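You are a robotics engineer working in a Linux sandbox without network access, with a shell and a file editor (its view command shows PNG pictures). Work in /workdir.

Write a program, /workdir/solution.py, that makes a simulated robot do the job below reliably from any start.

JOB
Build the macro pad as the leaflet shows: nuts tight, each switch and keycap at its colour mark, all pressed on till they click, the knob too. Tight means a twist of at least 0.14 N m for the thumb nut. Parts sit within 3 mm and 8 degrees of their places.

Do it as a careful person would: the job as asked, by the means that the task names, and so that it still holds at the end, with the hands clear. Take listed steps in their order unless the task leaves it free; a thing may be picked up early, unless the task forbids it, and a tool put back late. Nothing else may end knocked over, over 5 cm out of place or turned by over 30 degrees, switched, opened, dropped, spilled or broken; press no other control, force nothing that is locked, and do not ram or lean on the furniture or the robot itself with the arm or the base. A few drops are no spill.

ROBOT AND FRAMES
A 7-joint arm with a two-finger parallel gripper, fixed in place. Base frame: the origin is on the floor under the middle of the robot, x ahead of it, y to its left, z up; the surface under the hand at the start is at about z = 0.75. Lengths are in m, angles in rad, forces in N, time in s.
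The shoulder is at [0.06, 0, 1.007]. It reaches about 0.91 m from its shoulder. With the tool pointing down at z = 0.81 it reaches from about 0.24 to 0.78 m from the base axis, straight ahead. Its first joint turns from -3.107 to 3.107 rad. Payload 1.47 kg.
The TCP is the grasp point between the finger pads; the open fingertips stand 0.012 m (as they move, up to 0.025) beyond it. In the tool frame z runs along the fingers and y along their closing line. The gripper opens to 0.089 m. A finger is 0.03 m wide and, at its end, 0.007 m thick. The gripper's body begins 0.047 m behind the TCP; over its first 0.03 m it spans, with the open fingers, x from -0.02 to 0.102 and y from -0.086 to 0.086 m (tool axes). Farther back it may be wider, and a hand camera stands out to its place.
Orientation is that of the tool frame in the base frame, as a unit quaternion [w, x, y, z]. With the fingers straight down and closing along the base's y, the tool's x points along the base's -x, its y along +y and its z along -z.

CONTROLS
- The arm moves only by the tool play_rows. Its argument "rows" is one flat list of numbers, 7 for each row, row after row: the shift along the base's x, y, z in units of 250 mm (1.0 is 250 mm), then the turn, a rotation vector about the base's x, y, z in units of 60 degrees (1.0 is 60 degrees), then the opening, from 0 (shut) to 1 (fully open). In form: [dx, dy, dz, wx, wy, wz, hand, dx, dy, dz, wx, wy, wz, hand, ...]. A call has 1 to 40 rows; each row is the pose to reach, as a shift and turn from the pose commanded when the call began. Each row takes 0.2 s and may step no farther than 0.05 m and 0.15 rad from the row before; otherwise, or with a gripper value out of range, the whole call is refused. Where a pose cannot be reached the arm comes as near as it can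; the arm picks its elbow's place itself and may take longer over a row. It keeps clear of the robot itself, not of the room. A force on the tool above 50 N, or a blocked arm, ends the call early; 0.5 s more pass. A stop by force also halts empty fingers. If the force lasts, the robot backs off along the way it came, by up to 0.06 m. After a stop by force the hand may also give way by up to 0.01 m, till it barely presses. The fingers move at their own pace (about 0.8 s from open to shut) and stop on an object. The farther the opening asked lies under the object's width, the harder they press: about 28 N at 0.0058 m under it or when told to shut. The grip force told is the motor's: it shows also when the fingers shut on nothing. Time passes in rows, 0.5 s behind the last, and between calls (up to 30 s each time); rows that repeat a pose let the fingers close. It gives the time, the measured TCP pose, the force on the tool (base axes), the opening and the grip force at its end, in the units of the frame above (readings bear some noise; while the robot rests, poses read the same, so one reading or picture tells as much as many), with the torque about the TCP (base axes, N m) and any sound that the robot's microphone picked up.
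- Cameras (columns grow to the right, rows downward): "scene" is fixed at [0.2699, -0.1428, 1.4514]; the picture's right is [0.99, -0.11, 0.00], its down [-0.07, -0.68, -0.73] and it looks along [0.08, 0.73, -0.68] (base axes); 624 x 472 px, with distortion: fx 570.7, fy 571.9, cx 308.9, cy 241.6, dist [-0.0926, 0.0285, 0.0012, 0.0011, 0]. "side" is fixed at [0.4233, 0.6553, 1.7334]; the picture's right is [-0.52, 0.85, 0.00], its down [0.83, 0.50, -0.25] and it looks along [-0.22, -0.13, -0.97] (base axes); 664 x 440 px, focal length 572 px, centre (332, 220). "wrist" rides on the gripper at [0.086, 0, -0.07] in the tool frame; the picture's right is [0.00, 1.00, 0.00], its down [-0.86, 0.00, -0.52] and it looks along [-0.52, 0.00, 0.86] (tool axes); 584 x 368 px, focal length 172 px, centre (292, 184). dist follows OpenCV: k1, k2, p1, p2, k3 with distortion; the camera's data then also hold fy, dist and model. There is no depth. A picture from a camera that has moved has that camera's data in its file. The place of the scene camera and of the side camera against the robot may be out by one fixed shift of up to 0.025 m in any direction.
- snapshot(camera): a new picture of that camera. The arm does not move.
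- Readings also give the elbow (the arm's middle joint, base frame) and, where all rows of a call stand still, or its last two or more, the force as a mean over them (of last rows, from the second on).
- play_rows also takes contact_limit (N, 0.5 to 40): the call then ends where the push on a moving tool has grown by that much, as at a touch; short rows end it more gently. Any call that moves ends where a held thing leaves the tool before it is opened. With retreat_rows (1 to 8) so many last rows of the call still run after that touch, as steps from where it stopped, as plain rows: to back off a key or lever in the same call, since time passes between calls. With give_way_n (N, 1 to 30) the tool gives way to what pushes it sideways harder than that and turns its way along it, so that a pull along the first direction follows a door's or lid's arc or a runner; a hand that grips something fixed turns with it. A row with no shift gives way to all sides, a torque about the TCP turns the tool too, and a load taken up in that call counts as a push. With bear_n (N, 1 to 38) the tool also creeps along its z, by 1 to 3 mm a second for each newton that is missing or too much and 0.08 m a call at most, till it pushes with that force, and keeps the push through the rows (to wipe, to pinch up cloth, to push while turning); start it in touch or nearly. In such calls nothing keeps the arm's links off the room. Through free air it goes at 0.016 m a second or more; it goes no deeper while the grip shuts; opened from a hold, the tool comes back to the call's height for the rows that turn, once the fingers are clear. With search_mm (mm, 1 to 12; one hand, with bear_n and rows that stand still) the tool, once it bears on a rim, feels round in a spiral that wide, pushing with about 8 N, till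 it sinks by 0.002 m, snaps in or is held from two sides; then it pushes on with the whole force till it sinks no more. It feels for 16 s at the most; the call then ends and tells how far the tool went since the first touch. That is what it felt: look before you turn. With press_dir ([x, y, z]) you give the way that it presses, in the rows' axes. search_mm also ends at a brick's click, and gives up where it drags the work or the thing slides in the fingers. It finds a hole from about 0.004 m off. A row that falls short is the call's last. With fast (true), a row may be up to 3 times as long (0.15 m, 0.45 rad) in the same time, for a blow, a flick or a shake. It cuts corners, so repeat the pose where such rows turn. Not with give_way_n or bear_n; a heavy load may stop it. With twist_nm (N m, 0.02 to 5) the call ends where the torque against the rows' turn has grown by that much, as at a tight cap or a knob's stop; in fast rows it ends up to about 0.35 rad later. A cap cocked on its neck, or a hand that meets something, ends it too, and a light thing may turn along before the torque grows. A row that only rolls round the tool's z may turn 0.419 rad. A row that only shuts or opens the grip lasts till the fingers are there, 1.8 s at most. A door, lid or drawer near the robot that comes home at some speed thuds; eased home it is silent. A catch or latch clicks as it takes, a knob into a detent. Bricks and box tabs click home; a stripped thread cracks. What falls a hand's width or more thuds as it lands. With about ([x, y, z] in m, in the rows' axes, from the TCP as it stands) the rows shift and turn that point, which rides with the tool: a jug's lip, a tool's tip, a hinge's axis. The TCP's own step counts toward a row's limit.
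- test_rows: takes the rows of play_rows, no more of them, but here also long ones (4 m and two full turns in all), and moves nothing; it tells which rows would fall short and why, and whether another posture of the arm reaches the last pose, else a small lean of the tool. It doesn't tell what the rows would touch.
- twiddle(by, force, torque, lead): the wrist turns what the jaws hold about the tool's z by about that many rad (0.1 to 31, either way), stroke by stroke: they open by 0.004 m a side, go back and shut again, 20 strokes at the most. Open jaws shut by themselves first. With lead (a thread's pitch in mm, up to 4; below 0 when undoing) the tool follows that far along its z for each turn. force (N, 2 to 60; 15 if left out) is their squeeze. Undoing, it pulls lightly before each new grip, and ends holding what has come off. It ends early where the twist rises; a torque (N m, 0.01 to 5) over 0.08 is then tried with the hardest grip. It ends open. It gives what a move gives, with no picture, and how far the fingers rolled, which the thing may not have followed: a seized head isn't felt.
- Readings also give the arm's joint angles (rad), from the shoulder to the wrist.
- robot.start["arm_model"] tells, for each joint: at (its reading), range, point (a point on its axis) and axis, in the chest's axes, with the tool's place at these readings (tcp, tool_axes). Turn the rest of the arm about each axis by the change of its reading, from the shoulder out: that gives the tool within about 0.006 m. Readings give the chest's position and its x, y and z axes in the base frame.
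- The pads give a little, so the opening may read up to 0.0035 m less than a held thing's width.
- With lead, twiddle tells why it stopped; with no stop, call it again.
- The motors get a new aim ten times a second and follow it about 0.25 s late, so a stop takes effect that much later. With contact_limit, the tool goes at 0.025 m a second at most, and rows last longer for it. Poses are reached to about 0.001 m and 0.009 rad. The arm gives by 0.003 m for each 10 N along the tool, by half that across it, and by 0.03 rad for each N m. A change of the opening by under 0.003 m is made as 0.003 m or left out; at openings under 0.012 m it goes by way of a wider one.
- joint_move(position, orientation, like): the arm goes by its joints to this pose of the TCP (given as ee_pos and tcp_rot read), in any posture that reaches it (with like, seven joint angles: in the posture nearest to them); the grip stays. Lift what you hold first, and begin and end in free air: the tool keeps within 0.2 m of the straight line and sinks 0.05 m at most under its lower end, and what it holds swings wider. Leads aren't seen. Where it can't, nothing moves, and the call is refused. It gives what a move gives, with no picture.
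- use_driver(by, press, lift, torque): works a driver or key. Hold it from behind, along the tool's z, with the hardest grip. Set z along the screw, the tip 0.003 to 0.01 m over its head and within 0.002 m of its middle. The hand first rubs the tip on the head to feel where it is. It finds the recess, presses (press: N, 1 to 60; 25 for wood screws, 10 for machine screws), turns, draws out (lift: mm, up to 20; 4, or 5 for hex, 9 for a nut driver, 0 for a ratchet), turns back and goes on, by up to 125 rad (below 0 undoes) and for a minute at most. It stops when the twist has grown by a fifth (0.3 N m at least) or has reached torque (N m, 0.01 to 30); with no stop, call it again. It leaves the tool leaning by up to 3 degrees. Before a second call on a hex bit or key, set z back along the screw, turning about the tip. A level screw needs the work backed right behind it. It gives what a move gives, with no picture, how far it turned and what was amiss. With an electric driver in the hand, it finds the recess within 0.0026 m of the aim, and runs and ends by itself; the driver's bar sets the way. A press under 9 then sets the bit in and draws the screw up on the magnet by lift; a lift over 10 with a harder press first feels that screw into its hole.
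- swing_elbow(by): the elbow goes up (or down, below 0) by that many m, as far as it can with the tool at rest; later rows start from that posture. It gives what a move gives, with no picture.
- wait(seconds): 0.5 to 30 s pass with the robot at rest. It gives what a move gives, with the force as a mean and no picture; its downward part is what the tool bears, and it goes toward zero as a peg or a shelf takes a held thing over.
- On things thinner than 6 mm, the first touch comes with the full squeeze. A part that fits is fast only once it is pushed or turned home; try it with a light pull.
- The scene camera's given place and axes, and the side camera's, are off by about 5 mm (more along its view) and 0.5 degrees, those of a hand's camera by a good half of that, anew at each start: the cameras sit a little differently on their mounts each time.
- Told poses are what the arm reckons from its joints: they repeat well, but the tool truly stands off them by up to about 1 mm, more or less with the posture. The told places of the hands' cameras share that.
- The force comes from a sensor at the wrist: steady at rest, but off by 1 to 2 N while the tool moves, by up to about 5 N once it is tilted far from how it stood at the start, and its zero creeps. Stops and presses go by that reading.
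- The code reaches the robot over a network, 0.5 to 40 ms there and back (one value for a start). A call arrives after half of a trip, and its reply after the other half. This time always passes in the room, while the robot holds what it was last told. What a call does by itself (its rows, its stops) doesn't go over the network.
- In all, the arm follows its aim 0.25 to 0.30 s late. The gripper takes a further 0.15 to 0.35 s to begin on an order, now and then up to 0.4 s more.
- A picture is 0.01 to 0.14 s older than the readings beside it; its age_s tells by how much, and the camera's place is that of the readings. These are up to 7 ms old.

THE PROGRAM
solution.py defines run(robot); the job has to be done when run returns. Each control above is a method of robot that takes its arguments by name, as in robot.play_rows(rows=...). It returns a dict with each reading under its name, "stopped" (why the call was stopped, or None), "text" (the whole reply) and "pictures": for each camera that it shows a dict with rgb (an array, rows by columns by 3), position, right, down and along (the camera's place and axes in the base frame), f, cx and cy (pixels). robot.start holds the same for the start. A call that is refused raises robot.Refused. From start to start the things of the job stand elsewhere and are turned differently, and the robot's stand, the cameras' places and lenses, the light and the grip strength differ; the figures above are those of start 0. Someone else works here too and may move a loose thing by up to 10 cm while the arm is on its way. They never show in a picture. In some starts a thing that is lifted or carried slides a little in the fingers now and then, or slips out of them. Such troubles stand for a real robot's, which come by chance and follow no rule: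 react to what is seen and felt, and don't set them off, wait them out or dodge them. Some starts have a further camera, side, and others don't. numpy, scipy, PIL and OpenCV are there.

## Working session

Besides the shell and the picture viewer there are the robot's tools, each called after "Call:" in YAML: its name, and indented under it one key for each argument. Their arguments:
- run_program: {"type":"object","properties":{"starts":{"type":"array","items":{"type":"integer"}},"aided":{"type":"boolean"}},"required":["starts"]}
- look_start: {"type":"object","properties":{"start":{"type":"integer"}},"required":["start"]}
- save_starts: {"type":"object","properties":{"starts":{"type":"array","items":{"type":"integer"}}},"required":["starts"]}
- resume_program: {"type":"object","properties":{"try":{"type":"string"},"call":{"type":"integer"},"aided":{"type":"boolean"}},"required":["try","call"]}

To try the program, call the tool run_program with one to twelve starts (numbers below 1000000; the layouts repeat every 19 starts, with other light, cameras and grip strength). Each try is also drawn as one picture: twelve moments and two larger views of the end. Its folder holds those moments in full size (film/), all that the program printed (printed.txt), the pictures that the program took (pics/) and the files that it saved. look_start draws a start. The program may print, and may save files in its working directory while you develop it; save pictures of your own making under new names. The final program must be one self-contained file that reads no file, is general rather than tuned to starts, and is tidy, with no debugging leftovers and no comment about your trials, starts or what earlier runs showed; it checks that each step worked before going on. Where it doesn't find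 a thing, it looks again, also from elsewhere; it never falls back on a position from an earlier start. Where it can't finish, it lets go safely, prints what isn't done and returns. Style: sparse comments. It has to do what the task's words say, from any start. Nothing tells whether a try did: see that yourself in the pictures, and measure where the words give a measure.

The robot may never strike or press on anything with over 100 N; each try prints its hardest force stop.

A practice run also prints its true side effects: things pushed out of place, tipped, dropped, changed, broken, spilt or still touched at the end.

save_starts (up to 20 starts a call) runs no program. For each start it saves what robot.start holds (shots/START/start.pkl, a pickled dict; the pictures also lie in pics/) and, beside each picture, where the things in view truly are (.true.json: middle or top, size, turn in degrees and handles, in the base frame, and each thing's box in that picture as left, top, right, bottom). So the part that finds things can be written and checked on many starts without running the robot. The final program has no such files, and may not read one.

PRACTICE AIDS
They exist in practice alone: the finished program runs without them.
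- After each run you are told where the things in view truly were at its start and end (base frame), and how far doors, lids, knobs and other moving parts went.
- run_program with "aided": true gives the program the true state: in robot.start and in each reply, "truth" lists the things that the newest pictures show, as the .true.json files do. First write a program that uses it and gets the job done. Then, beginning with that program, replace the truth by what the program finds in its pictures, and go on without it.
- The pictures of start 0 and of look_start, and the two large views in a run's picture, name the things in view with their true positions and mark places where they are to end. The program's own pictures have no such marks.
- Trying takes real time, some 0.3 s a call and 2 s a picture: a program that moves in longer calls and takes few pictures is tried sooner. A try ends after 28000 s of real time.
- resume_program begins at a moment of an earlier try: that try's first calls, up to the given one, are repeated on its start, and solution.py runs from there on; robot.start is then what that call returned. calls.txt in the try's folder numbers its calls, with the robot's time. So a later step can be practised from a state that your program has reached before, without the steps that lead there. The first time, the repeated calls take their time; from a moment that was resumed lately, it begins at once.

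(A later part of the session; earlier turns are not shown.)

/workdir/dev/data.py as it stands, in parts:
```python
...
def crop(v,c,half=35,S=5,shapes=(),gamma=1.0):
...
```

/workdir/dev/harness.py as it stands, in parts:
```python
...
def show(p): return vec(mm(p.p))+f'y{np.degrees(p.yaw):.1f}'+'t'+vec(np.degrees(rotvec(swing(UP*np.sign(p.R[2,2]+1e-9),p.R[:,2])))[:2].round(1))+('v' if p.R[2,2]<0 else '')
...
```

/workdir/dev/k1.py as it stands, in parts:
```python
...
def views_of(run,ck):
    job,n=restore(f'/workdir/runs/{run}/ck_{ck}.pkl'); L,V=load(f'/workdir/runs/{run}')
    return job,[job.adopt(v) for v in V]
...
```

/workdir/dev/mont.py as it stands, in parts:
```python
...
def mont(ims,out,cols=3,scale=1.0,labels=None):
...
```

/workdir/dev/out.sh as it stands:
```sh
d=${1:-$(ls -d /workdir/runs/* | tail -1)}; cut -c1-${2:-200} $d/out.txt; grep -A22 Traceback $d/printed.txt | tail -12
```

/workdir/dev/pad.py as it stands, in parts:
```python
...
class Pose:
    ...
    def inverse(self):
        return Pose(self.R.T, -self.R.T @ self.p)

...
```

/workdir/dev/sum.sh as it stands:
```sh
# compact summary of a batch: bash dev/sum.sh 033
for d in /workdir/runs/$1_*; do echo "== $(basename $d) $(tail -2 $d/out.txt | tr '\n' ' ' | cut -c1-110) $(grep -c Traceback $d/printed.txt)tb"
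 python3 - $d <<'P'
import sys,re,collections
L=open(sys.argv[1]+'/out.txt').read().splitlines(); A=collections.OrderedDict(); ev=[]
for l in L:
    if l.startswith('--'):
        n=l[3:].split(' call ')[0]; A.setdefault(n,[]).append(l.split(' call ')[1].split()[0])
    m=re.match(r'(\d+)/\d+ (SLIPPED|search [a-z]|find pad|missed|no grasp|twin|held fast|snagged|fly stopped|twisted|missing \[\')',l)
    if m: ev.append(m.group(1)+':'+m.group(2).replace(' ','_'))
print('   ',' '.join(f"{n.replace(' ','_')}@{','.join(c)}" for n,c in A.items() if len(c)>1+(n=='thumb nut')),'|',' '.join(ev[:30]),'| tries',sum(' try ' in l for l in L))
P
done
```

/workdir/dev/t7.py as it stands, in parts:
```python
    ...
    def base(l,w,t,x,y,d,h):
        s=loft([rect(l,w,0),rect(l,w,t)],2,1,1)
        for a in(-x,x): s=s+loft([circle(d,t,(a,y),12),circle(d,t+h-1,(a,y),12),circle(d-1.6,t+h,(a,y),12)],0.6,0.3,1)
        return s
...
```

Call:
run_program:
  starts: [117,121,124,128,129,130]

```text
start 117: the program ran to its end; ended at 1138 s after 718 calls; force stops 0; side effects: none; picture: runs/035_start117/film.png
truly, at the start (base frame, m): circuit board middle [0.027, 0.651, 0.775], turned -66.0 degrees; spacer frame middle [0.013, 0.508, 0.766], turned -45.0 degrees; switch plate middle [0.074, 0.569, 0.765], turned -45.0 degrees; thumb nut middle [0.455, 0.282, 0.761], turned -144.0 degrees; thumb nut middle [0.501, 0.272, 0.761], turned -132.0 degrees; red key switch middle [0.294, 0.354, 0.764], turned -12.0 degrees; orange key switch middle [0.21, 0.448, 0.764], turned 80.0 degrees; yellow key switch middle [0.392, 0.304, 0.764], turned 142.0 degrees; green key switch middle [0.23, 0.407, 0.764], turned -45.0 degrees; blue key switch middle [0.318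, 0.325, 0.764], turned 80.0 degrees; purple key switch middle [0.229, 0.351, 0.764], turned -29.0 degrees; red keycap middle [0.18, 0.357, 0.761], turned -45.0 degrees; orange keycap middle [0.286, 0.251, 0.761], turned -45.0 degrees; yellow keycap middle [0.161, 0.292, 0.76], turned -136.0 degrees; green keycap middle [0.299, 0.168, 0.761], turned -44.0 degrees; blue keycap middle [0.097, 0.348, 0.759], turned -94.0 degrees
truly, at the end (base frame, m): circuit board middle [0.319, 0.445, 0.779], turned -45.0 degrees; spacer frame middle [0.319, 0.445, 0.774], turned -45.0 degrees; switch plate middle [0.32, 0.445, 0.776], turned -45.0 degrees; thumb nut middle [0.396, 0.38, 0.783], turned -81.0 degrees; thumb nut middle [0.253, 0.522, 0.783], turned -67.0 degrees; red key switch middle [0.269, 0.496, 0.78], turned 135.0 degrees; orange key switch middle [0.285, 0.48, 0.78], turned 45.0 degrees; yellow key switch middle [0.301, 0.464, 0.78], turned 135.0 degrees; green key switch middle [0.316, 0.449, 0.78], turned 45.0 degrees; blue key switch middle [0.332, 0.433, 0.78], turned 135.0 degrees; purple key switch middle [0.348, 0.417, 0.78], turned 135.0 degrees; red keycap middle [0.269, 0.496, 0.79], turned -45.0 degrees; orange keycap middle [0.285, 0.48, 0.79], turned 135.0 degrees; yellow keycap middle [0.301, 0.464, 0.79], turned -135.0 degrees; green keycap middle [0.316, 0.449, 0.79], turned -45.0 degrees; blue keycap middle [0.332, 0.433, 0.79], turned -135.0 degrees

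start 121: the program ran to its end; ended at 1130 s after 707 calls; force stops 0; side effects: none; picture: runs/035_start121/film.png
truly, at the start (base frame, m): circuit board middle [0.237, 0.61, 0.775], turned 165.0 degrees; spacer frame middle [0.154, 0.508, 0.766], turned -45.0 degrees; switch plate middle [0.216, 0.569, 0.765], turned -45.0 degrees; thumb nut middle [0.578, 0.327, 0.761], turned -45.0 degrees; thumb nut middle [0.621, 0.284, 0.761], turned -45.0 degrees; red key switch middle [0.438, 0.305, 0.764], turned -151.0 degrees; orange key switch middle [0.34, 0.462, 0.764], turned 5.0 degrees; yellow key switch middle [0.561, 0.296, 0.764], turned -97.0 degrees; green key switch middle [0.387, 0.395, 0.764], turned 97.0 degrees; blue key switch middle [0.495, 0.294, 0.764], turned 75.0 degrees; purple key switch middle [0.426, 0.402, 0.764], turned 152.0 degrees; red keycap middle [0.346, 0.37, 0.761], turned -139.0 degrees; orange keycap middle [0.416, 0.23, 0.761], turned -49.0 degrees; yellow keycap middle [0.366, 0.315, 0.761], turned -46.0 degrees; green keycap middle [0.426, 0.192, 0.761], turned 105.0 degrees; blue keycap middle [0.286, 0.392, 0.761], turned -45.0 degrees
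truly, at the end (base frame, m): circuit board middle [0.46, 0.444, 0.779], turned -46.0 degrees; spacer frame middle [0.46, 0.444, 0.774], turned -46.0 degrees; switch plate middle [0.46, 0.444, 0.776], turned -46.0 degrees; thumb nut middle [0.536, 0.377, 0.783], turned 23.0 degrees; thumb nut middle [0.395, 0.522, 0.783], turned 40.0 degrees; red key switch middle [0.41, 0.496, 0.78], turned -136.0 degrees; orange key switch middle [0.426, 0.48, 0.78], turned 44.0 degrees; yellow key switch middle [0.441, 0.464, 0.78], turned 44.0 degrees; green key switch middle [0.457, 0.447, 0.78], turned 134.0 degrees; blue key switch middle [0.473, 0.431, 0.78], turned 134.0 degrees; purple key switch middle [0.488, 0.415, 0.78], turned -136.0 degrees; red keycap middle [0.41, 0.496, 0.79], turned -45.0 degrees; orange keycap middle [0.426, 0.48, 0.79], turned -136.0 degrees; yellow keycap middle [0.441, 0.464, 0.79], turned -46.0 degrees; green keycap middle [0.457, 0.447, 0.79], turned -136.0 degrees; blue keycap middle [0.473, 0.431, 0.79], turned 44.0 degrees

start 124: the program ran to its end; ended at 1215 s after 786 calls; force stops 0; side effects: none; picture: runs/035_start124/film.png
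truly, at the start (base frame, m): circuit board middle [0.268, 0.708, 0.771], turned 37.0 degrees; spacer frame middle [0.276, 0.446, 0.764], turned 118.0 degrees; switch plate middle [0.251, 0.605, 0.765], turned -45.0 degrees; thumb nut middle [0.583, 0.329, 0.761], turned 114.0 degrees; thumb nut middle [0.672, 0.29, 0.761], turned 52.0 degrees; red key switch middle [0.465, 0.338, 0.764], turned 58.0 degrees; orange key switch middle [0.389, 0.492, 0.764], turned 172.0 degrees; yellow key switch middle [0.535, 0.278, 0.764], turned -165.0 degrees; green key switch middle [0.406, 0.442, 0.764], turned -45.0 degrees; blue key switch middle [0.513, 0.336, 0.764], turned -45.0 degrees; purple key switch middle [0.44, 0.363, 0.764], turned -65.0 degrees; red keycap middle [0.357, 0.393, 0.761], turned -45.0 degrees; orange keycap middle [0.424, 0.236, 0.759], turned -13.0 degrees; yellow keycap middle [0.392, 0.357, 0.761], turned -45.0 degrees; green keycap middle [0.492, 0.231, 0.761], turned -77.0 degrees; blue keycap middle [0.285, 0.432, 0.761], turned 14.0 degrees
truly, at the end (base frame, m): circuit board middle [0.494, 0.479, 0.779], turned -45.0 degrees; spacer frame middle [0.493, 0.478, 0.774], turned -45.0 degrees; switch plate middle [0.493, 0.479, 0.776], turned -45.0 degrees; thumb nut middle [0.571, 0.414, 0.783], turned -177.0 degrees; thumb nut middle [0.427, 0.556, 0.783], turned 138.0 degrees; red key switch middle [0.442, 0.53, 0.78], turned -135.0 degrees; orange key switch middle [0.458, 0.514, 0.78], turned -45.0 degrees; yellow key switch middle [0.474, 0.498, 0.78], turned -45.0 degrees; green key switch middle [0.49, 0.482, 0.78], turned -45.0 degrees; blue key switch middle [0.506, 0.467, 0.78], turned 135.0 degrees; purple key switch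 middle [0.522, 0.451, 0.78], turned -45.0 degrees; red keycap middle [0.442, 0.53, 0.79], turned 136.0 degrees; orange keycap middle [0.458, 0.514, 0.79], turned -44.0 degrees; yellow keycap middle [0.474, 0.498, 0.79], turned -44.0 degrees; green keycap middle [0.49, 0.482, 0.79], turned -45.0 degrees; blue keycap middle [0.506, 0.467, 0.79], turned 45.0 degrees

start 128: the program ran to its end; ended at 284 s after 193 calls; force stops 0; side effects: none; picture: runs/035_start128/film.png
truly, at the start (base frame, m): circuit board middle [0.2, 0.644, 0.772], turned 159.0 degrees; spacer frame middle [0.119, 0.472, 0.766], turned -45.0 degrees; switch plate middle [0.18, 0.534, 0.765], turned -45.0 degrees; thumb nut middle [0.527, 0.307, 0.761], turned -136.0 degrees; thumb nut middle [0.601, 0.235, 0.761], turned 173.0 degrees; red key switch middle [0.422, 0.287, 0.764], turned -131.0 degrees; orange key switch middle [0.312, 0.445, 0.764], turned -180.0 degrees; yellow key switch middle [0.475, 0.219, 0.764], turned -43.0 degrees; green key switch middle [0.349, 0.39, 0.764], turned 168.0 degrees; blue key switch middle [0.442, 0.265, 0.764], turned -45.0 degrees; purple key switch middle [0.398, 0.34, 0.764], turned 24.0 degrees; red keycap middle [0.303, 0.341, 0.761], turned -179.0 degrees; orange keycap middle [0.368, 0.202, 0.761], turned -144.0 degrees; yellow keycap middle [0.322, 0.287, 0.761], turned -45.0 degrees; green keycap middle [0.414, 0.178, 0.761], turned -14.0 degrees; blue keycap middle [0.226, 0.376, 0.761], turned 17.0 degrees
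truly, at the end (base frame, m): circuit board middle [0.424, 0.41, 0.779], turned -45.0 degrees; spacer frame middle [0.425, 0.41, 0.774], turned -45.0 degrees; switch plate middle [0.424, 0.41, 0.777], turned -45.0 degrees; thumb nut middle [0.527, 0.307, 0.761], turned -136.0 degrees; thumb nut middle [0.508, 0.297, 0.761], turned -138.0 degrees; red key switch middle [0.422, 0.287, 0.764], turned -131.0 degrees; orange key switch middle [0.312, 0.445, 0.764], turned -180.0 degrees; yellow key switch middle [0.475, 0.219, 0.764], turned -43.0 degrees; green key switch middle [0.349, 0.39, 0.764], turned 168.0 degrees; blue key switch middle [0.442, 0.265, 0.764], turned -45.0 degrees; purple key switch middle [0.398, 0.34, 0.764], turned 24.0 degrees; red keycap middle [0.303, 0.341, 0.761], turned -179.0 degrees; orange keycap middle [0.368, 0.203, 0.761], turned -144.0 degrees; yellow keycap middle [0.322, 0.287, 0.761], turned -45.0 degrees; green keycap middle [0.414, 0.178, 0.761], turned -14.0 degrees; blue keycap middle [0.226, 0.376, 0.761], turned 17.0 degrees

start 129: the program ran to its end; ended at 1358 s after 874 calls; force stops 0; side effects: none; picture: runs/035_start129/film.png
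truly, at the start (base frame, m): circuit board middle [0.194, 0.522, 0.775], turned 137.0 degrees; spacer frame middle [0.119, 0.472, 0.766], turned -45.0 degrees; switch plate middle [0.18, 0.534, 0.765], turned -45.0 degrees; thumb nut middle [0.543, 0.292, 0.761], turned -45.0 degrees; thumb nut middle [0.629, 0.259, 0.761], turned 45.0 degrees; red key switch middle [0.376, 0.289, 0.764], turned 104.0 degrees; orange key switch middle [0.302, 0.43, 0.764], turned 140.0 degrees; yellow key switch middle [0.505, 0.201, 0.764], turned -80.0 degrees; green key switch middle [0.318, 0.355, 0.764], turned 170.0 degrees; blue key switch middle [0.426, 0.23, 0.764], turned 41.0 degrees; purple key switch middle [0.407, 0.352, 0.764], turned 176.0 degrees; red keycap middle [0.286, 0.322, 0.761], turned -45.0 degrees; orange keycap middle [0.388, 0.162, 0.761], turned 92.0 degrees; yellow keycap middle [0.275, 0.268, 0.761], turned -20.0 degrees; green keycap middle [0.411, 0.122, 0.761], turned 130.0 degrees; blue keycap middle [0.234, 0.308, 0.761], turned 72.0 degrees
truly, at the end (base frame, m): circuit board middle [0.423, 0.41, 0.779], turned -46.0 degrees; spacer frame middle [0.423, 0.41, 0.774], turned -46.0 degrees; switch plate middle [0.424, 0.411, 0.776], turned -46.0 degrees; thumb nut middle [0.5, 0.343, 0.783], turned 21.0 degrees; thumb nut middle [0.359, 0.488, 0.783], turned -94.0 degrees; red key switch middle [0.374, 0.462, 0.78], turned -136.0 degrees; orange key switch middle [0.389, 0.446, 0.78], turned 134.0 degrees; yellow key switch middle [0.405, 0.43, 0.78], turned -46.0 degrees; green key switch middle [0.421, 0.414, 0.78], turned -46.0 degrees; blue key switch middle [0.437, 0.398, 0.78], turned 134.0 degrees; purple key switch middle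 [0.452, 0.382, 0.78], turned -136.0 degrees; red keycap middle [0.374, 0.462, 0.79], turned 135.0 degrees; orange keycap middle [0.389, 0.446, 0.79], turned -135.0 degrees; yellow keycap middle [0.405, 0.43, 0.79], turned 135.0 degrees; green keycap middle [0.421, 0.414, 0.79], turned -45.0 degrees; blue keycap middle [0.437, 0.398, 0.79], turned 44.0 degrees

start 130: the program ran to its end; ended at 1086 s after 679 calls; force stops 0; side effects: none; picture: runs/035_start130/film.png
truly, at the start (base frame, m): circuit board middle [0.111, 0.779, 0.771], turned 104.0 degrees; spacer frame middle [0.013, 0.578, 0.766], turned -45.0 degrees; switch plate middle [0.078, 0.63, 0.765], turned 140.0 degrees; thumb nut middle [0.5, 0.411, 0.76], turned 41.0 degrees; thumb nut middle [0.479, 0.355, 0.761], turned -45.0 degrees; red key switch middle [0.301, 0.407, 0.764], turned -45.0 degrees; orange key switch middle [0.177, 0.524, 0.764], turned -20.0 degrees; yellow key switch middle [0.412, 0.377, 0.764], turned 178.0 degrees; green key switch middle [0.203, 0.456, 0.764], turned 170.0 degrees; blue key switch middle [0.336, 0.371, 0.764], turned -45.0 degrees; purple key switch middle [0.265, 0.442, 0.764], turned -45.0 degrees; red keycap middle [0.146, 0.421, 0.761], turned 52.0 degrees; orange keycap middle [0.275, 0.286, 0.761], turned 143.0 degrees; yellow keycap middle [0.162, 0.371, 0.761], turned 76.0 degrees; green keycap middle [0.319, 0.302, 0.761], turned 28.0 degrees; blue keycap middle [0.103, 0.436, 0.761], turned 47.0 degrees
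truly, at the end (base frame, m): circuit board middle [0.318, 0.517, 0.779], turned -46.0 degrees; spacer frame middle [0.319, 0.516, 0.774], turned -46.0 degrees; switch plate middle [0.318, 0.517, 0.776], turned -46.0 degrees; thumb nut middle [0.253, 0.594, 0.783], turned 95.0 degrees; thumb nut middle [0.395, 0.45, 0.783], turned 10.0 degrees; red key switch middle [0.268, 0.569, 0.78], turned 44.0 degrees; orange key switch middle [0.283, 0.553, 0.78], turned 134.0 degrees; yellow key switch middle [0.299, 0.536, 0.78], turned -46.0 degrees; green key switch middle [0.315, 0.52, 0.78], turned -46.0 degrees; blue key switch middle [0.33, 0.504, 0.78], turned -46.0 degrees; purple key switch middle [0.346, 0.488, 0.78], turned -46.0 degrees; red keycap middle [0.268, 0.569, 0.79], turned 44.0 degrees; orange keycap middle [0.283, 0.553, 0.79], turned 134.0 degrees; yellow keycap middle [0.299, 0.536, 0.79], turned 44.0 degrees; green keycap middle [0.315, 0.52, 0.79], turned 43.0 degrees; blue keycap middle [0.33, 0.504, 0.79], turned 45.0 degrees
```

```bash
cd /workdir; bash dev/sum.sh 035; bash dev/out.sh runs/035_start128 170 | tail -70
```

```text
== 035_start117 ALL DONE end 718 931s  0tb
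    yellow_keycap@535,557 blue_keycap@604,623 purple_keycap@646,665 | 456:twisted 525:twisted 539:twisted | tries 7
== 035_start121 ALL DONE end 707 918s  0tb
    circuit_board@36,48 orange_keycap@497,510,533,555 knob@673,684 | 47:missed 510:SLIPPED 514:search_o 535:twisted 559:twisted 653:twisted 684:SLIPPED | tries 3
== 035_start124 ALL DONE end 786 987s  0tb
    spacer@66,149 orange_keycap@587,606 knob@741,764 | 27:missing_[' 507:search_b 694:search_b | tries 17
== 035_start128 STUCK the thumb nut won't go on end 193 175s  0tb
    circuit_board@36,47 thumb_nut@132,144,152,156,160,164,168,172,176,180,184,188 | 46:missed 144:SLIPPED 148:search_t 152:no_grasp 156:no_grasp 160:no_grasp 164:no_grasp 168:no_grasp 172:no_grasp 176:no_grasp 180:no_grasp 184:no_grasp 188:no_grasp 192:no_grasp | tries 3
== 035_start129 ALL DONE end 874 1111s  0tb
    circuit_board@36,121 switch_plate@181,244 knob@743,844 | 27:missing_[' 202:search_s 622:twisted 673:twisted 698:twisted 764:search_k 764:twisted 771:search_k 792:search_k 796:search_k 821:search_k | tries 18
== 035_start130 ALL DONE end 679 907s  0tb
    purple_keycap@614,636 | 52:twisted 449:twisted 618:twisted | tries 9
69/24 try [0 0 0]mm [-0.2 -0.3 -11]y0.1t[0.4 -0.1] [-0.8 0.5 -1.2] False
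70/25 in hand 0.74 [-1.1 0.2 0.2]y-0.4t[-1 0.2]
77/27 confirm circuit board 0.56 [424.1 410.5 768.3]y-44.7t[0.1 -0]
77/27 BUILT circuit board
-- spacer call 77 104s
81/29 confirm spacer 0.91 [118.5 472.5 763.5]y-44.9t[-0.6 0.5]
81/29 grasp True 0.0m 1.00 54.0m 64.0m [0 -0 18.8]y180.0t[-0 0]v
84/30 hover 0.90 [-0.5 -0.2 -0]y-0.0t[-0 0]
86/30 gripped 54.0m 18.80 [0.1 -0.3 -0.1] -0.4m
91/31 pad 0.70 0.81 [-0.3 -0.6 0]y0.0t[0 0]
95/32 in hand 0.88 [-0.1 0.3 0.2]y-0.0t[-1.1 0]
97/32 try [0 0 0]mm [0.3 0.4 -9.4]y0.1t[0.1 0.1] [0.2 -0.2 -0.2] False
98/33 in hand 0.84 [0.2 0.1 -0.1]y-0.0t[0.1 -0]
105/35 confirm spacer 0.89 [424.3 410.3 771]y-44.6t[-0.8 0.6]
105/35 BUILT spacer
-- switch plate call 105 120s
109/37 confirm switch plate 0.72 [180 533.7 763]y-44.9t[-0.2 0.3]
109/37 grasp True 0.0m 1.00 54.0m 64.0m [0 0 18.8]y180.0t[-0 -0]v
112/38 hover 0.71 [-0.2 0.1 0]y0.0t[-0 -0]
114/38 gripped 54.0m 19.70 [0.4 -0.3 -0.1] -0.3m
119/39 pad 0.92 0.92 [0.4 -0.1 0]y0.3t[0 0]
122/40 in hand 0.69 [0.1 0.2 0.5]y0.3t[0.3 -0.1]
124/40 try [0 0 0]mm [0.1 0.4 -8]y-0.2t[0.1 0.2] [0.3 -0.3 -0.9] False
125/41 in hand 0.73 [0.2 0.1 -0.3]y-0.0t[-0.1 0.1]
132/43 confirm switch plate 0.63 [424.1 410.2 774.6]y-44.6t[0.5 -0.7]
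132/43 BUILT switch plate
-- thumb nut call 132 136s
136/45 confirm thumb nut 0.87 [600.9 235.9 760.4]y0.0t[0 0]
136/45 grasp True 0.0m 0.62 21.5m 31.5m [0 0 22]y90.0t[0 0]v
139/46 hover 0.83 [-0 -0.2 0]y0.0t[0 0]
141/46 gripped 21.6m 23.80 [0 -0.2 -0.1] -0.6m
  #144 play_rows [0.4785, 0.3029, 0.8297] F [0.1, -0.2, -0.5] o 0.0 stopped in row 11: the held thing left the tool; the commanded pose is now the measured one
144/46 SLIPPED [478.8 302.7 760.5]y77.3t[-0.2 0.1]
-- thumb nut call 144 146s
148/48 confirm thumb nut 38.5m [483.3 295.9 763.1]y0.0t[0 0]
148/48 search thumb nut [508.5 298.1 760.7]y0.0t[0 0]
152/50 confirm thumb nut 0.74 [508.3 298.1 761.1]y0.0t[0 0]
152/50 no grasp
-- thumb nut call 152 152s
156/52 confirm thumb nut 0.73 [507.4 297.5 761]y57.5t[-7.9 12.8]
156/52 no grasp
-- thumb nut call 156 154s
160/54 confirm thumb nut 0.69 [508 298.1 761.2]y120.0t[-1.9 5.7]
160/54 no grasp
-- thumb nut call 160 157s
164/56 confirm thumb nut 0.74 [507.5 298 760.5]y119.9t[-2.2 10.4]
164/56 no grasp
-- thumb nut call 164 159s
168/58 confirm thumb nut 0.76 [508.2 298.1 760.8]y0.0t[0 0]
168/58 no grasp
-- thumb nut call 168 161s
172/60 confirm thumb nut 0.74 [507.4 297.4 760.6]y56.7t[-9 12.3]
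172/60 no grasp
-- thumb nut call 172 164s
176/62 confirm thumb nut 0.71 [507.9 298.2 760.9]y118.2t[-0.1 5.3]
176/62 no grasp
-- thumb nut call 176 166s
180/64 confirm thumb nut 0.77 [507.9 297.7 760.1]y118.9t[-6.5 5.9]
180/64 no grasp
-- thumb nut call 180 168s
184/66 confirm thumb nut 0.74 [508.3 298.1 761]y0.0t[0 0]
184/66 no grasp
-- thumb nut call 184 170s
188/68 confirm thumb nut 0.74 [507.4 297.6 760.7]y56.7t[-8.5 12.1]
188/68 no grasp
-- thumb nut call 188 172s
192/70 confirm thumb nut 0.70 [507.9 298.2 761]y118.9t[-0.9 6.2]
192/70 no grasp
STUCK the thumb nut won't go on
end 193 175s
```

```bash
cd /workdir; cat dev/k1.py; ls runs/035_start128 runs/035_start128/pics | head -60; grep -n "class Relief" -A60 src/*.py | cut -d- -f3- | head -120; grep -n "def solids" -A14 src/*.py
```

```text
from data import *
from harness import *
def views_of(run,ck):
    job,n=restore(f'/workdir/runs/{run}/ck_{ck}.pkl'); L,V=load(f'/workdir/runs/{run}')
    return job,[job.adopt(v) for v in V]
if __name__=='__main__':
    ims=[]
    for run,ck,ids,c in (('032_start13',627,(109,110,111,112),(.5577,.3404,.764)),('032_start18',826,(138,139,140,141),(.6195,.3663,.7647)),('032_start2',906,(164,165,166,167),(.404,.235,.764))):
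        job,V=views_of(run,ck)
        for i in ids:
            cc=c if i!=ids[-1] else V[i].tool.at((0,0,0.018))
            ims.append(crop(V[i],cc,half=45,S=4,gamma=0.55))
    mont(ims,'/workdir/v/m.png',4,1.0,list(range(12)))
runs/035_start128:
calls.txt
ck_105.pkl
ck_132.pkl
ck_144.pkl
ck_152.pkl
ck_156.pkl
ck_160.pkl
ck_164.pkl
ck_168.pkl
ck_172.pkl
ck_176.pkl
ck_180.pkl
ck_184.pkl
ck_188.pkl
ck_36.pkl
ck_47.pkl
ck_77.pkl
film
film.png
out.txt
pics
printed.txt
rec.pkl
solution.py

runs/035_start128/pics:
000_scene.json
000_scene.png
000_side.json
000_side.png
000_wrist.json
000_wrist.png
005_wrist.json
005_wrist.png
007_wrist.json
007_wrist.png
010_wrist.json
010_wrist.png
012_wrist.json
012_wrist.png
014_wrist.json
014_wrist.png
018_wrist.json
018_wrist.png
020_wrist.json
020_wrist.png
023_wrist.json
023_wrist.png
025_wrist.json
025_wrist.png
027_wrist.json
027_wrist.png
030_wrist.json
030_wrist.png
032_wrist.json
032_wrist.png
035_wrist.json
035_wrist.png
037_wrist.json
src/e_parts.py:93:class Relief:
    """The heights of the known things on the desk, each grown sideways by `margin`."""

    CORNER, SIZE = np.array([-0.7, -0.3]), np.array([1400, 700])

    def __init__(self, mat, things=(), margin=0.0):
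        self.mat = mat
        self.z = np.full(self.SIZE[::-1], mat.p[2] - MAT_SIZE[2])
        for top, half, rounding in [(mat, np.array(MAT_SIZE[:2]) / 2, 0), *things]:
            cells = self.cells(top.at(box_corners(*np.outer(half + rounding + margin + MM, (-1, 1)), (0,))))
            (x0, y0), (x1, y1) = cells.min(0), cells.max(0) + 1
            gx, gy = np.meshgrid(np.arange(x0, x1) * MM + self.CORNER[0], np.arange(y0, y1) * MM + self.CORNER[1])
            d = mat.at(np.dstack([gx, gy, 0 * gx])) - top.p
            d[..., 2] = -d[..., :2] @ top.R[:2, 2] / top.R[2, 2]
            out = abs(d @ top.R[:, :2]) - half
            inside = np.linalg.norm(np.maximum(out, 0), axis=2) + np.minimum(out.max(2), 0) <= rounding + margin
            patch = self.z[y0:y1, x0:x1]
            patch[inside] = np.maximum(patch, top.p[2] + d[..., 2])[inside]

    def cells(self, points):
        return np.clip(np.round((self.mat.local(points)[..., :2] - self.CORNER) / MM).astype(int), 0, self.SIZE - 1)

    def __call__(self, points):
        cells = self.cells(points)
        return self.z[cells[..., 1], cells[..., 0]]

    def even(self, point):
        return np.ptp(self(point + box_corners(*[np.linspace(-15, 15, 7) * MM] * 2, (0,)))) < MM

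    def gap(self, points):
        return (points[..., 2] - self(points)).min(-1)


# ---------------------------------------------------------------- finding them

def nearest_views(views, point, count):
    def merit(view):
        return float(lookup(view.free, view.project(point + 0.012 * np.r_[np.eye(3)[:2], -np.eye(3)[:2]])).mean()) / np.linalg.norm(view.camera.p - point)
    return [view for view in sorted(views, key=merit, reverse=True)[:count] if merit(view) > 0]


def overhead(views, grid, paint):
    """The weighted mean over the pictures of paint(view), seen from straight above."""
    total, weights = 0, 0
    for view in views:
        uv = view.project(grid)
        weight = (lookup(view.free, uv) > 0.99) / ((grid - view.camera.p) ** 2).sum(2) ** 2
        total, weights = total + lookup(paint(view), uv) * weight, weights + weight
    return (total / np.maximum(weights, 1e-6)).astype(np.float32), weights > 0


def peaks(image, radius, count, floor):
    image, found = image.copy(), []
    while len(found) < count and image.max() > floor:
        row, column = np.unravel_index(image.argmax(), image.shape)
        found.append((row, column))
        cv2.circle(image, (int(column), int(row)), radius, -1e9, -1)
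    return found


DESK = (-0.48, 0.48), (-0.18, 0.22)
src/e_parts.py:79:def solids(blocks, pose):
src/e_parts.py-80-    """Blocks as (frame of the top face, half sizes, rounding)."""
src/e_parts.py-81-    return [(pose @ Pose.flat(*block[:3], 0), block[3:5], block[5]) for block in blocks]
src/e_parts.py-82-
src/e_parts.py-83-
src/e_parts.py:84:def solids_of(kind, pose):
src/e_parts.py-85-    if isinstance(kind, Layer) or pose.tilt < 0.15:
src/e_parts.py-86-        return solids(kind.blocks, pose)
src/e_parts.py-87-    frame = Pose.flat(*pose.p, heading(min(pose.R.T, key=lambda axis: abs(axis[2]))))
src/e_parts.py-88-    points = frame.local(pose.at(kind.shape.points))
src/e_parts.py-89-    low, high = points.min(0), points.max(0)
src/e_parts.py-90-    return solids(np.array([[*(low + high)[:2] / 2, high[2], *(high - low)[:2] / 2, 0]]), frame)
src/e_parts.py-91-
src/e_parts.py-92-
src/e_parts.py-93-class Relief:
src/e_parts.py-94-    """The heights of the known things on the desk, each grown sideways by `margin`."""
src/e_parts.py-95-
src/e_parts.py-96-    CORNER, SIZE = np.array([-0.7, -0.3]), np.array([1400, 700])
src/e_parts.py-97-
src/e_parts.py-98-    def __init__(self, mat, things=(), margin=0.0):
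```

```bash
cd /workdir/dev; cat > y1.py <<'E'
from k1 import *
job,V=views_of('035_start128',156)
ims=[crop(V[i],(.512,.30,.761),half=110,S=3,gamma=0.6) for i in (48,49,50,51)]
mont(ims,'/workdir/v/m.png',2,1.0,list(range(4)))
th=[t for t in job.things if t.kind is NUT]
for t in job.things: print(t.kind.name, t.pose and show(job.base.inverse()@t.pose))
print(BASE_BLOCKS*1000, NUT.blocks*1000)
E
python3 y1.py
```

```text
circuit board [0 0 14]y-0.0t[0 0]
spacer [0 0 16]y-0.0t[0 0]
switch plate [0 0 20]y-0.0t[0 0]
thumb nut [138.4 -21.8 5.9]y102.1t[-14.7 3.6]
thumb nut [145.6 -0.3 5.1]y44.6t[0 0]
red switch [85.5 -89.1 9.4]y94.4t[0 0]
orange switch [-104.7 -54 9.1]y45.0t[0 0]
yellow switch [170.3 -99.4 9.3]y91.7t[0 0]
green switch [-39.9 -66.4 7.8]y122.2t[0 0]
blue switch [113.9 -90.3 9]y89.3t[0 0]
purple switch [30.4 -67.6 7.7]y68.9t[0 0]
red keycap [-38.1 -134.5 6.2]y45.4t[0 0]
orange keycap [105.5 -187.4 6.1]y80.4t[0 0]
yellow keycap [13.9 -160.1 5.7]y89.1t[0 0]
green keycap [155.9 -172.6 5.8]y120.6t[0 0]
blue keycap [-117.3 -163.2 5.9]y62.2t[0 0]
purple keycap [51.7 -214.2 5.8]y85.4t[0 0]
knob [210.9 -229 5.1]y44.6t[0 0]
[[   0.     0.    14.   116.    27.     0. ]
 [-101.     8.    29.4    0.     0.     2.5]
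 [ 101.     8.    29.4    0.     0.     2.5]] [[ 0.   0.   5.3  0.   0.  11. ]]
```

View /workdir/v/m.png

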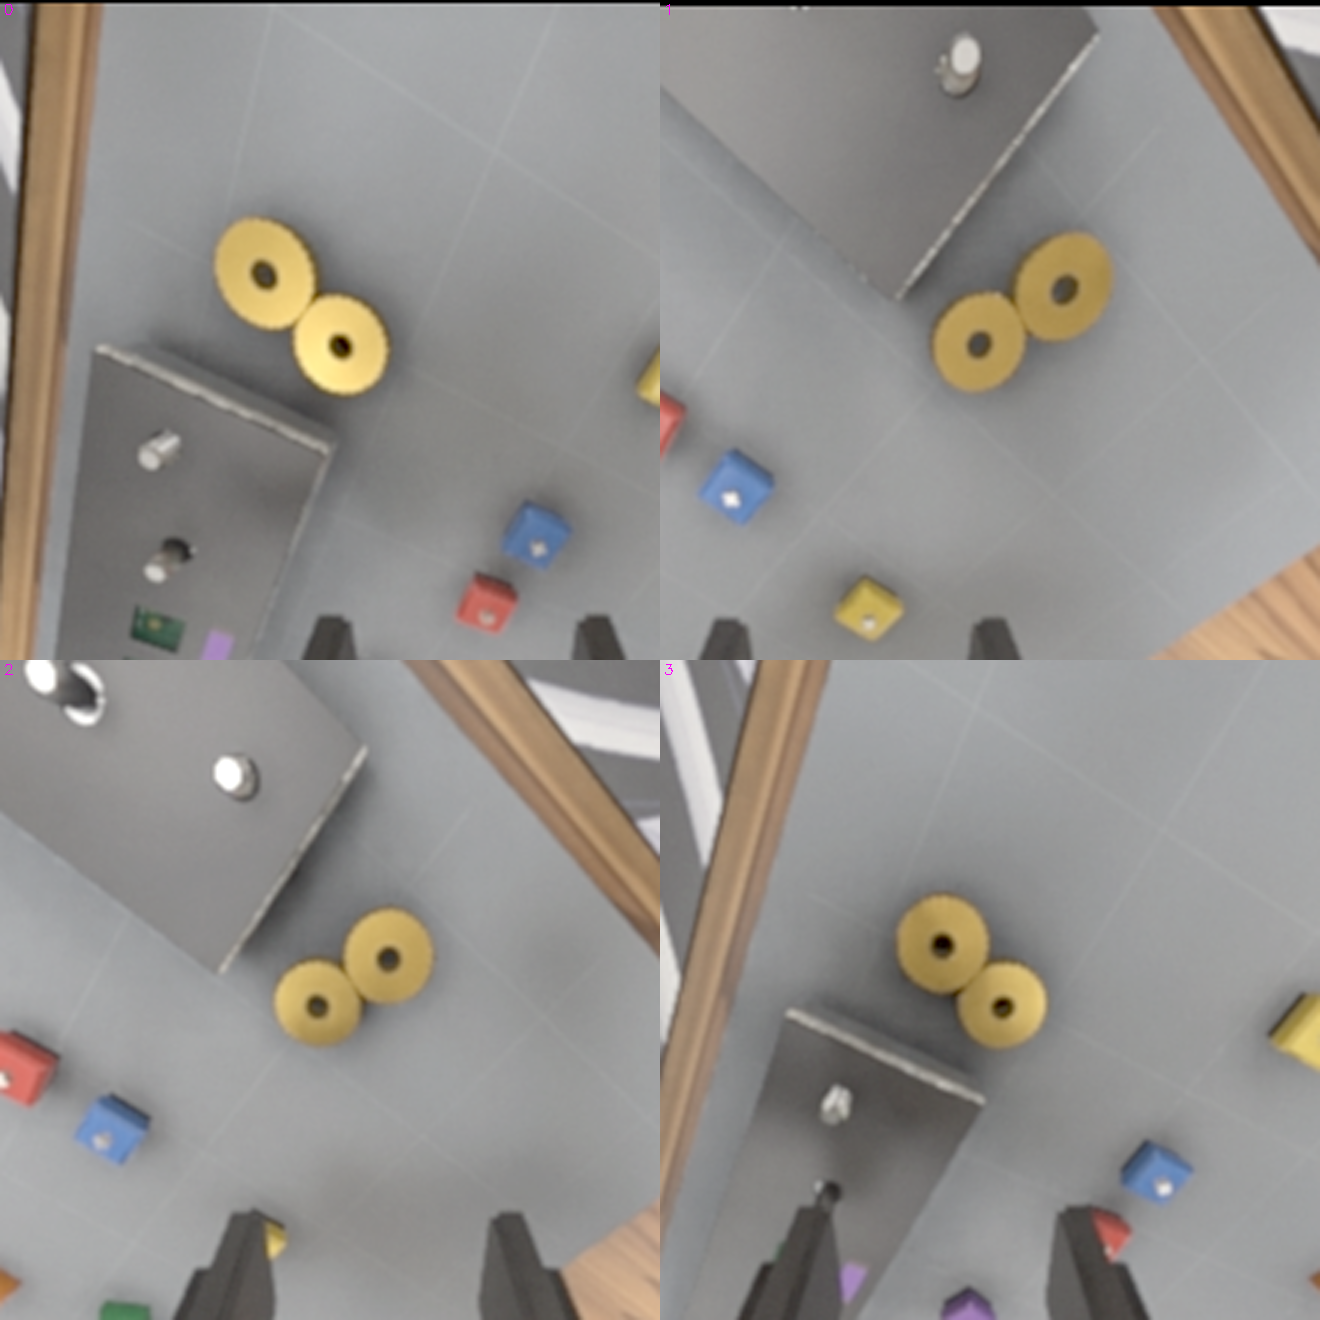

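```bash
cd /workdir; bash dev/out.sh runs/035_start129 150 > /tmp/a.txt; awk '/^-- circuit board call 36/,/^-- spacer/' /tmp/a.txt | cut -c1-150; awk '/^-- switch plate call 181/,/^-- thumb/' /tmp/a.txt | cut -c1-150;  awk '/^-- knob/,0' /tmp/a.txt | cut -c1-150
```

```text
-- circuit board call 36 81s
40/18 confirm circuit board 0.79 [193.7 523 765]y137.4t[0.5 -0.4]
40/18 grasp True 0.0m 1.00 54.0m 64.0m [0 0 18.8]y0.0t[0 0]v
43/19 hover 0.75 [0 0.1 0]y-0.0t[0 0]
45/19 gripped 54.0m 22.70 [-0.4 0.3 -0.3] -0.2m
51/20 pad 0.52 0.75 [0.5 0.3 0]y-0.1t[0 0]
55/21 in hand 0.82 [1.3 -0.4 0.1]y0.1t[0.9 -0.1]
57/21 try [0 0 0]mm [-0.3 0.3 2.9]y0.1t[-0 0.1] [-0.3 -0.3 0.7] True
62/21 try [0.3 -0.6 -0.4]mm [0.9 -0.1 2.4]y-0.3t[0.1 -0.1] [0.3 -0.7 0.3] True
67/21 try [-0.4 -0.7 0.6]mm [-0.3 -0.7 2.6]y0.2t[-0 0.1] [0 0 0.2] True
69/22 in hand 0.83 [-0.2 -0.1 0.3]y0.1t[-0.2 -0.1]
73/22 try [0.7 0.6 0.2]mm [1 0.4 0.7]y0.1t[-0.3 -0.6] [-0.1 -0.6 -0.6] True
77/22 try [-0.9 -0.1 -0.5]mm [-1.1 0.2 2.8]y-0.0t[-0.1 -0] [-0.2 -0.6 0.6] True
80/22 try [0.3 -0.6 -0.4]mm [1 -0.4 1.2]y-0.1t[-0.2 -0.2] [0.6 -0.9 -1.3] True
82/23 in hand 0.82 [-0.1 0.1 0.2]y-0.1t[0.3 0.3]
86/23 try [-0.1 1 -1.6]mm [-0.5 1.5 2.9]y0.1t[0.1 -0.2] [-0.2 -0.3 -0.3] True
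91/23 try [-0.4 -0.7 -2.1]mm [-0.7 -0.3 2.2]y0.1t[0.2 0.2] [-0.3 -0.2 0.3] True
96/23 try [0.1 1 -1.2]mm [0.2 1.2 1.9]y0.0t[-0.2 0.2] [-0.1 -0.9 0.3] True
98/24 in hand 0.82 [0.1 -0.1 0]y-0.0t[0.1 0.1]
102/24 try [-0.1 -0.9 -2.9]mm [0.8 -0.3 0]y-0.5t[0.3 -0.5] [0.2 -0.4 -1.3] True
107/24 try [-0.1 -0.9 -2.9]mm [-0.3 -0.7 2]y0.0t[-0.1 0.1] [-0.1 0.1 0.5] True
112/24 try [1.4 -0.8 1.1]mm [1.6 -0.9 2.1]y0.0t[-0 0.2] [-0.3 -0.2 0.1] True
115/25 in hand 0.77 [0.2 0 -0.3]y0.2t[0.2 -0.1]
115/25 set down [207.4 542.1 778.6]y-45.0t[-0.7 0.8]v
-- circuit board call 121 154s
125/27 confirm circuit board 0.79 [208 541.9 764.8]y-45.0t[-1 -0.1]
125/27 grasp True 0.0m 1.00 54.0m 64.0m [-0 0 18.8]y180.0t[0 0]v
128/28 hover 0.71 [0.7 -0.3 -0]y0.1t[0 -0]
130/28 gripped 54.0m 27.70 [-0.7 0 2.2] 0.2m
135/29 pad 0.56 0.77 [-0.4 -0 0]y-0.1t[0 0]
139/30 in hand 0.75 [1.1 0.2 0.8]y0.1t[-0.1 -0.5]
143/30 try [0 0 0]mm [-0 -0.4 -10.4]y-0.1t[-0.2 -0.1] [-0.6 -0.2 -0.4] False
144/31 in hand 0.72 [-0.7 0.1 0]y0.0t[-0.2 0.1]
151/33 confirm circuit board 0.58 [425.2 409.6 768.8]y-44.8t[0.8 -0.2]
151/33 BUILT circuit board
-- spacer call 151 173s
-- switch plate call 181 186s
202/51 search switch plate [219.8 529.6 760.5]y135.1t[-1.1 -2.6]
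206/53 confirm switch plate 0.63 [219.8 530 760.9]y135.2t[-2.3 -1.9]
206/53 grasp True 0.0m 1.00 54.0m 64.0m [0 0 18.8]y-0.0t[0 0]v
209/54 hover 0.64 [1 0.5 0]y-0.2t[0 -0]
210/54 touched [0.5 0.5 -3]mm 3.6m
212/54 gripped 54.0m 22.50 [-0.5 0.1 -0.1] -1.2m
218/55 pad 0.89 0.73 [0.8 -0.8 0]y-0.1t[0 0]
222/56 in hand 0.69 [0.4 -0.2 1.2]y-0.1t[-0 0.4]
224/56 try [0 0 0]mm [0.5 -0.1 -5.7]y0.0t[-0 0.1] [0 -0.8 -0.9] True
227/56 try [-0.6 -0.1 -0.1]mm [-0.5 0.3 -2.4]y0.0t[-0 0.1] [-0.4 -0.2 -0.1] True
232/56 try [-0.6 -0.6 0.2]mm [-0.6 -0.4 -2.5]y0.0t[-0 0.1] [0 0.1 0.1] True
234/57 in hand 0.69 [0.1 0.2 -0]y0.0t[-0.2 0]
236/57 try [0.7 0.7 -0.4]mm [0.7 0.6 -8.3]y0.0t[-0.2 0] [-0.1 0 -0.5] False
237/58 in hand 0.64 [0.1 -0.2 0.1]y-0.0t[0.9 -0.3]
244/60 confirm switch plate 0.68 [424.7 411.6 774.4]y-44.8t[1.4 -1.1]
-- switch plate call 244 231s
248/62 confirm switch plate 0.72 [425 411.6 774.7]y-44.9t[0.6 -0.3]
248/62 BUILT switch plate
-- thumb nut call 248 233s
-- knob call 743 1000s
764/132 search knob [350 482.5 795.9]y0.0t[0 0]
764/132 twisted [1.4 0.2 -1.1 2.1 0.3 0.9 1]
767/132 untwisted [0.4 0.1 -0.1 2.1 0 1 1.2]
771/134 confirm knob 0.27 [359.7 488.2 793.4]y0.0t[0 0]
771/134 search knob None
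792/144 search knob [-71.3 568.8 764.6]y-121.2t[-26 -26]
796/146 confirm knob 0.20 [-65.6 576.6 756.4]y-28.2t[60 -47.5]
796/146 search knob [377.1 563.8 761.2]y119.3t[-21.2 58.2]
800/148 confirm knob 0.24 [383.8 556.9 761.3]y119.9t[-44.8 78]
821/158 search knob [515 102.2 761.7]y0.0t[0 0]
825/160 confirm knob 0.68 [514.7 102.8 759.9]y0.0t[0 0]
825/160 grasp True 0.0m 0.57 22.0m 32.0m [0 0 23.6]y90.0t[0 0]v
828/161 hover 0.40 [-0.9 -1.3 0]y0.0t[0 0]
829/161 touched [0.8 0.4 -0.4]mm 0.7m
831/161 gripped 22.0m 27.40 [-0.2 -1 1.7] -0.6m
836/162 pad 0.81 0.33 [-0 -0.2 0]y-0.0t[0 0]
836/162 in hand 0.23 [-1 0 -1]y0.0t[0 0]
838/163 in hand 0.24 [-1.4 0 -1.3]y0.0t[0 0]
838/163 set down [428.4 315.3 787.9]y40.6t[-0 0]v
-- knob call 844 1083s
848/165 confirm knob 0.72 [432.8 318.2 762.9]y0.0t[0 0]
848/165 grasp True 0.0m 0.62 21.9m 31.9m [0 0 22.3]y60.0t[0 0]v
851/166 hover 0.59 [-0.7 -0.5 0]y0.0t[0 0]
853/166 gripped 21.6m 27.90 [-0.6 0 -0.4] -0.1m
858/167 pad 0.79 0.30 [0 0.1 0]y0.0t[0 0]
858/167 in hand 0.54 [-0.4 -0 -0.4]y0.0t[0 0]
862/167 search -1.9m [-0.6 0 -12.4]mm False stopped in row 10: it sank and bears again, or is held from two sides;
863/167 bear -3.7m False
872/167 press 16 [-5.4 -4.5 15.8] True 0.1m
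872/167 BUILT knob
ALL DONE
end 874 1111s
```

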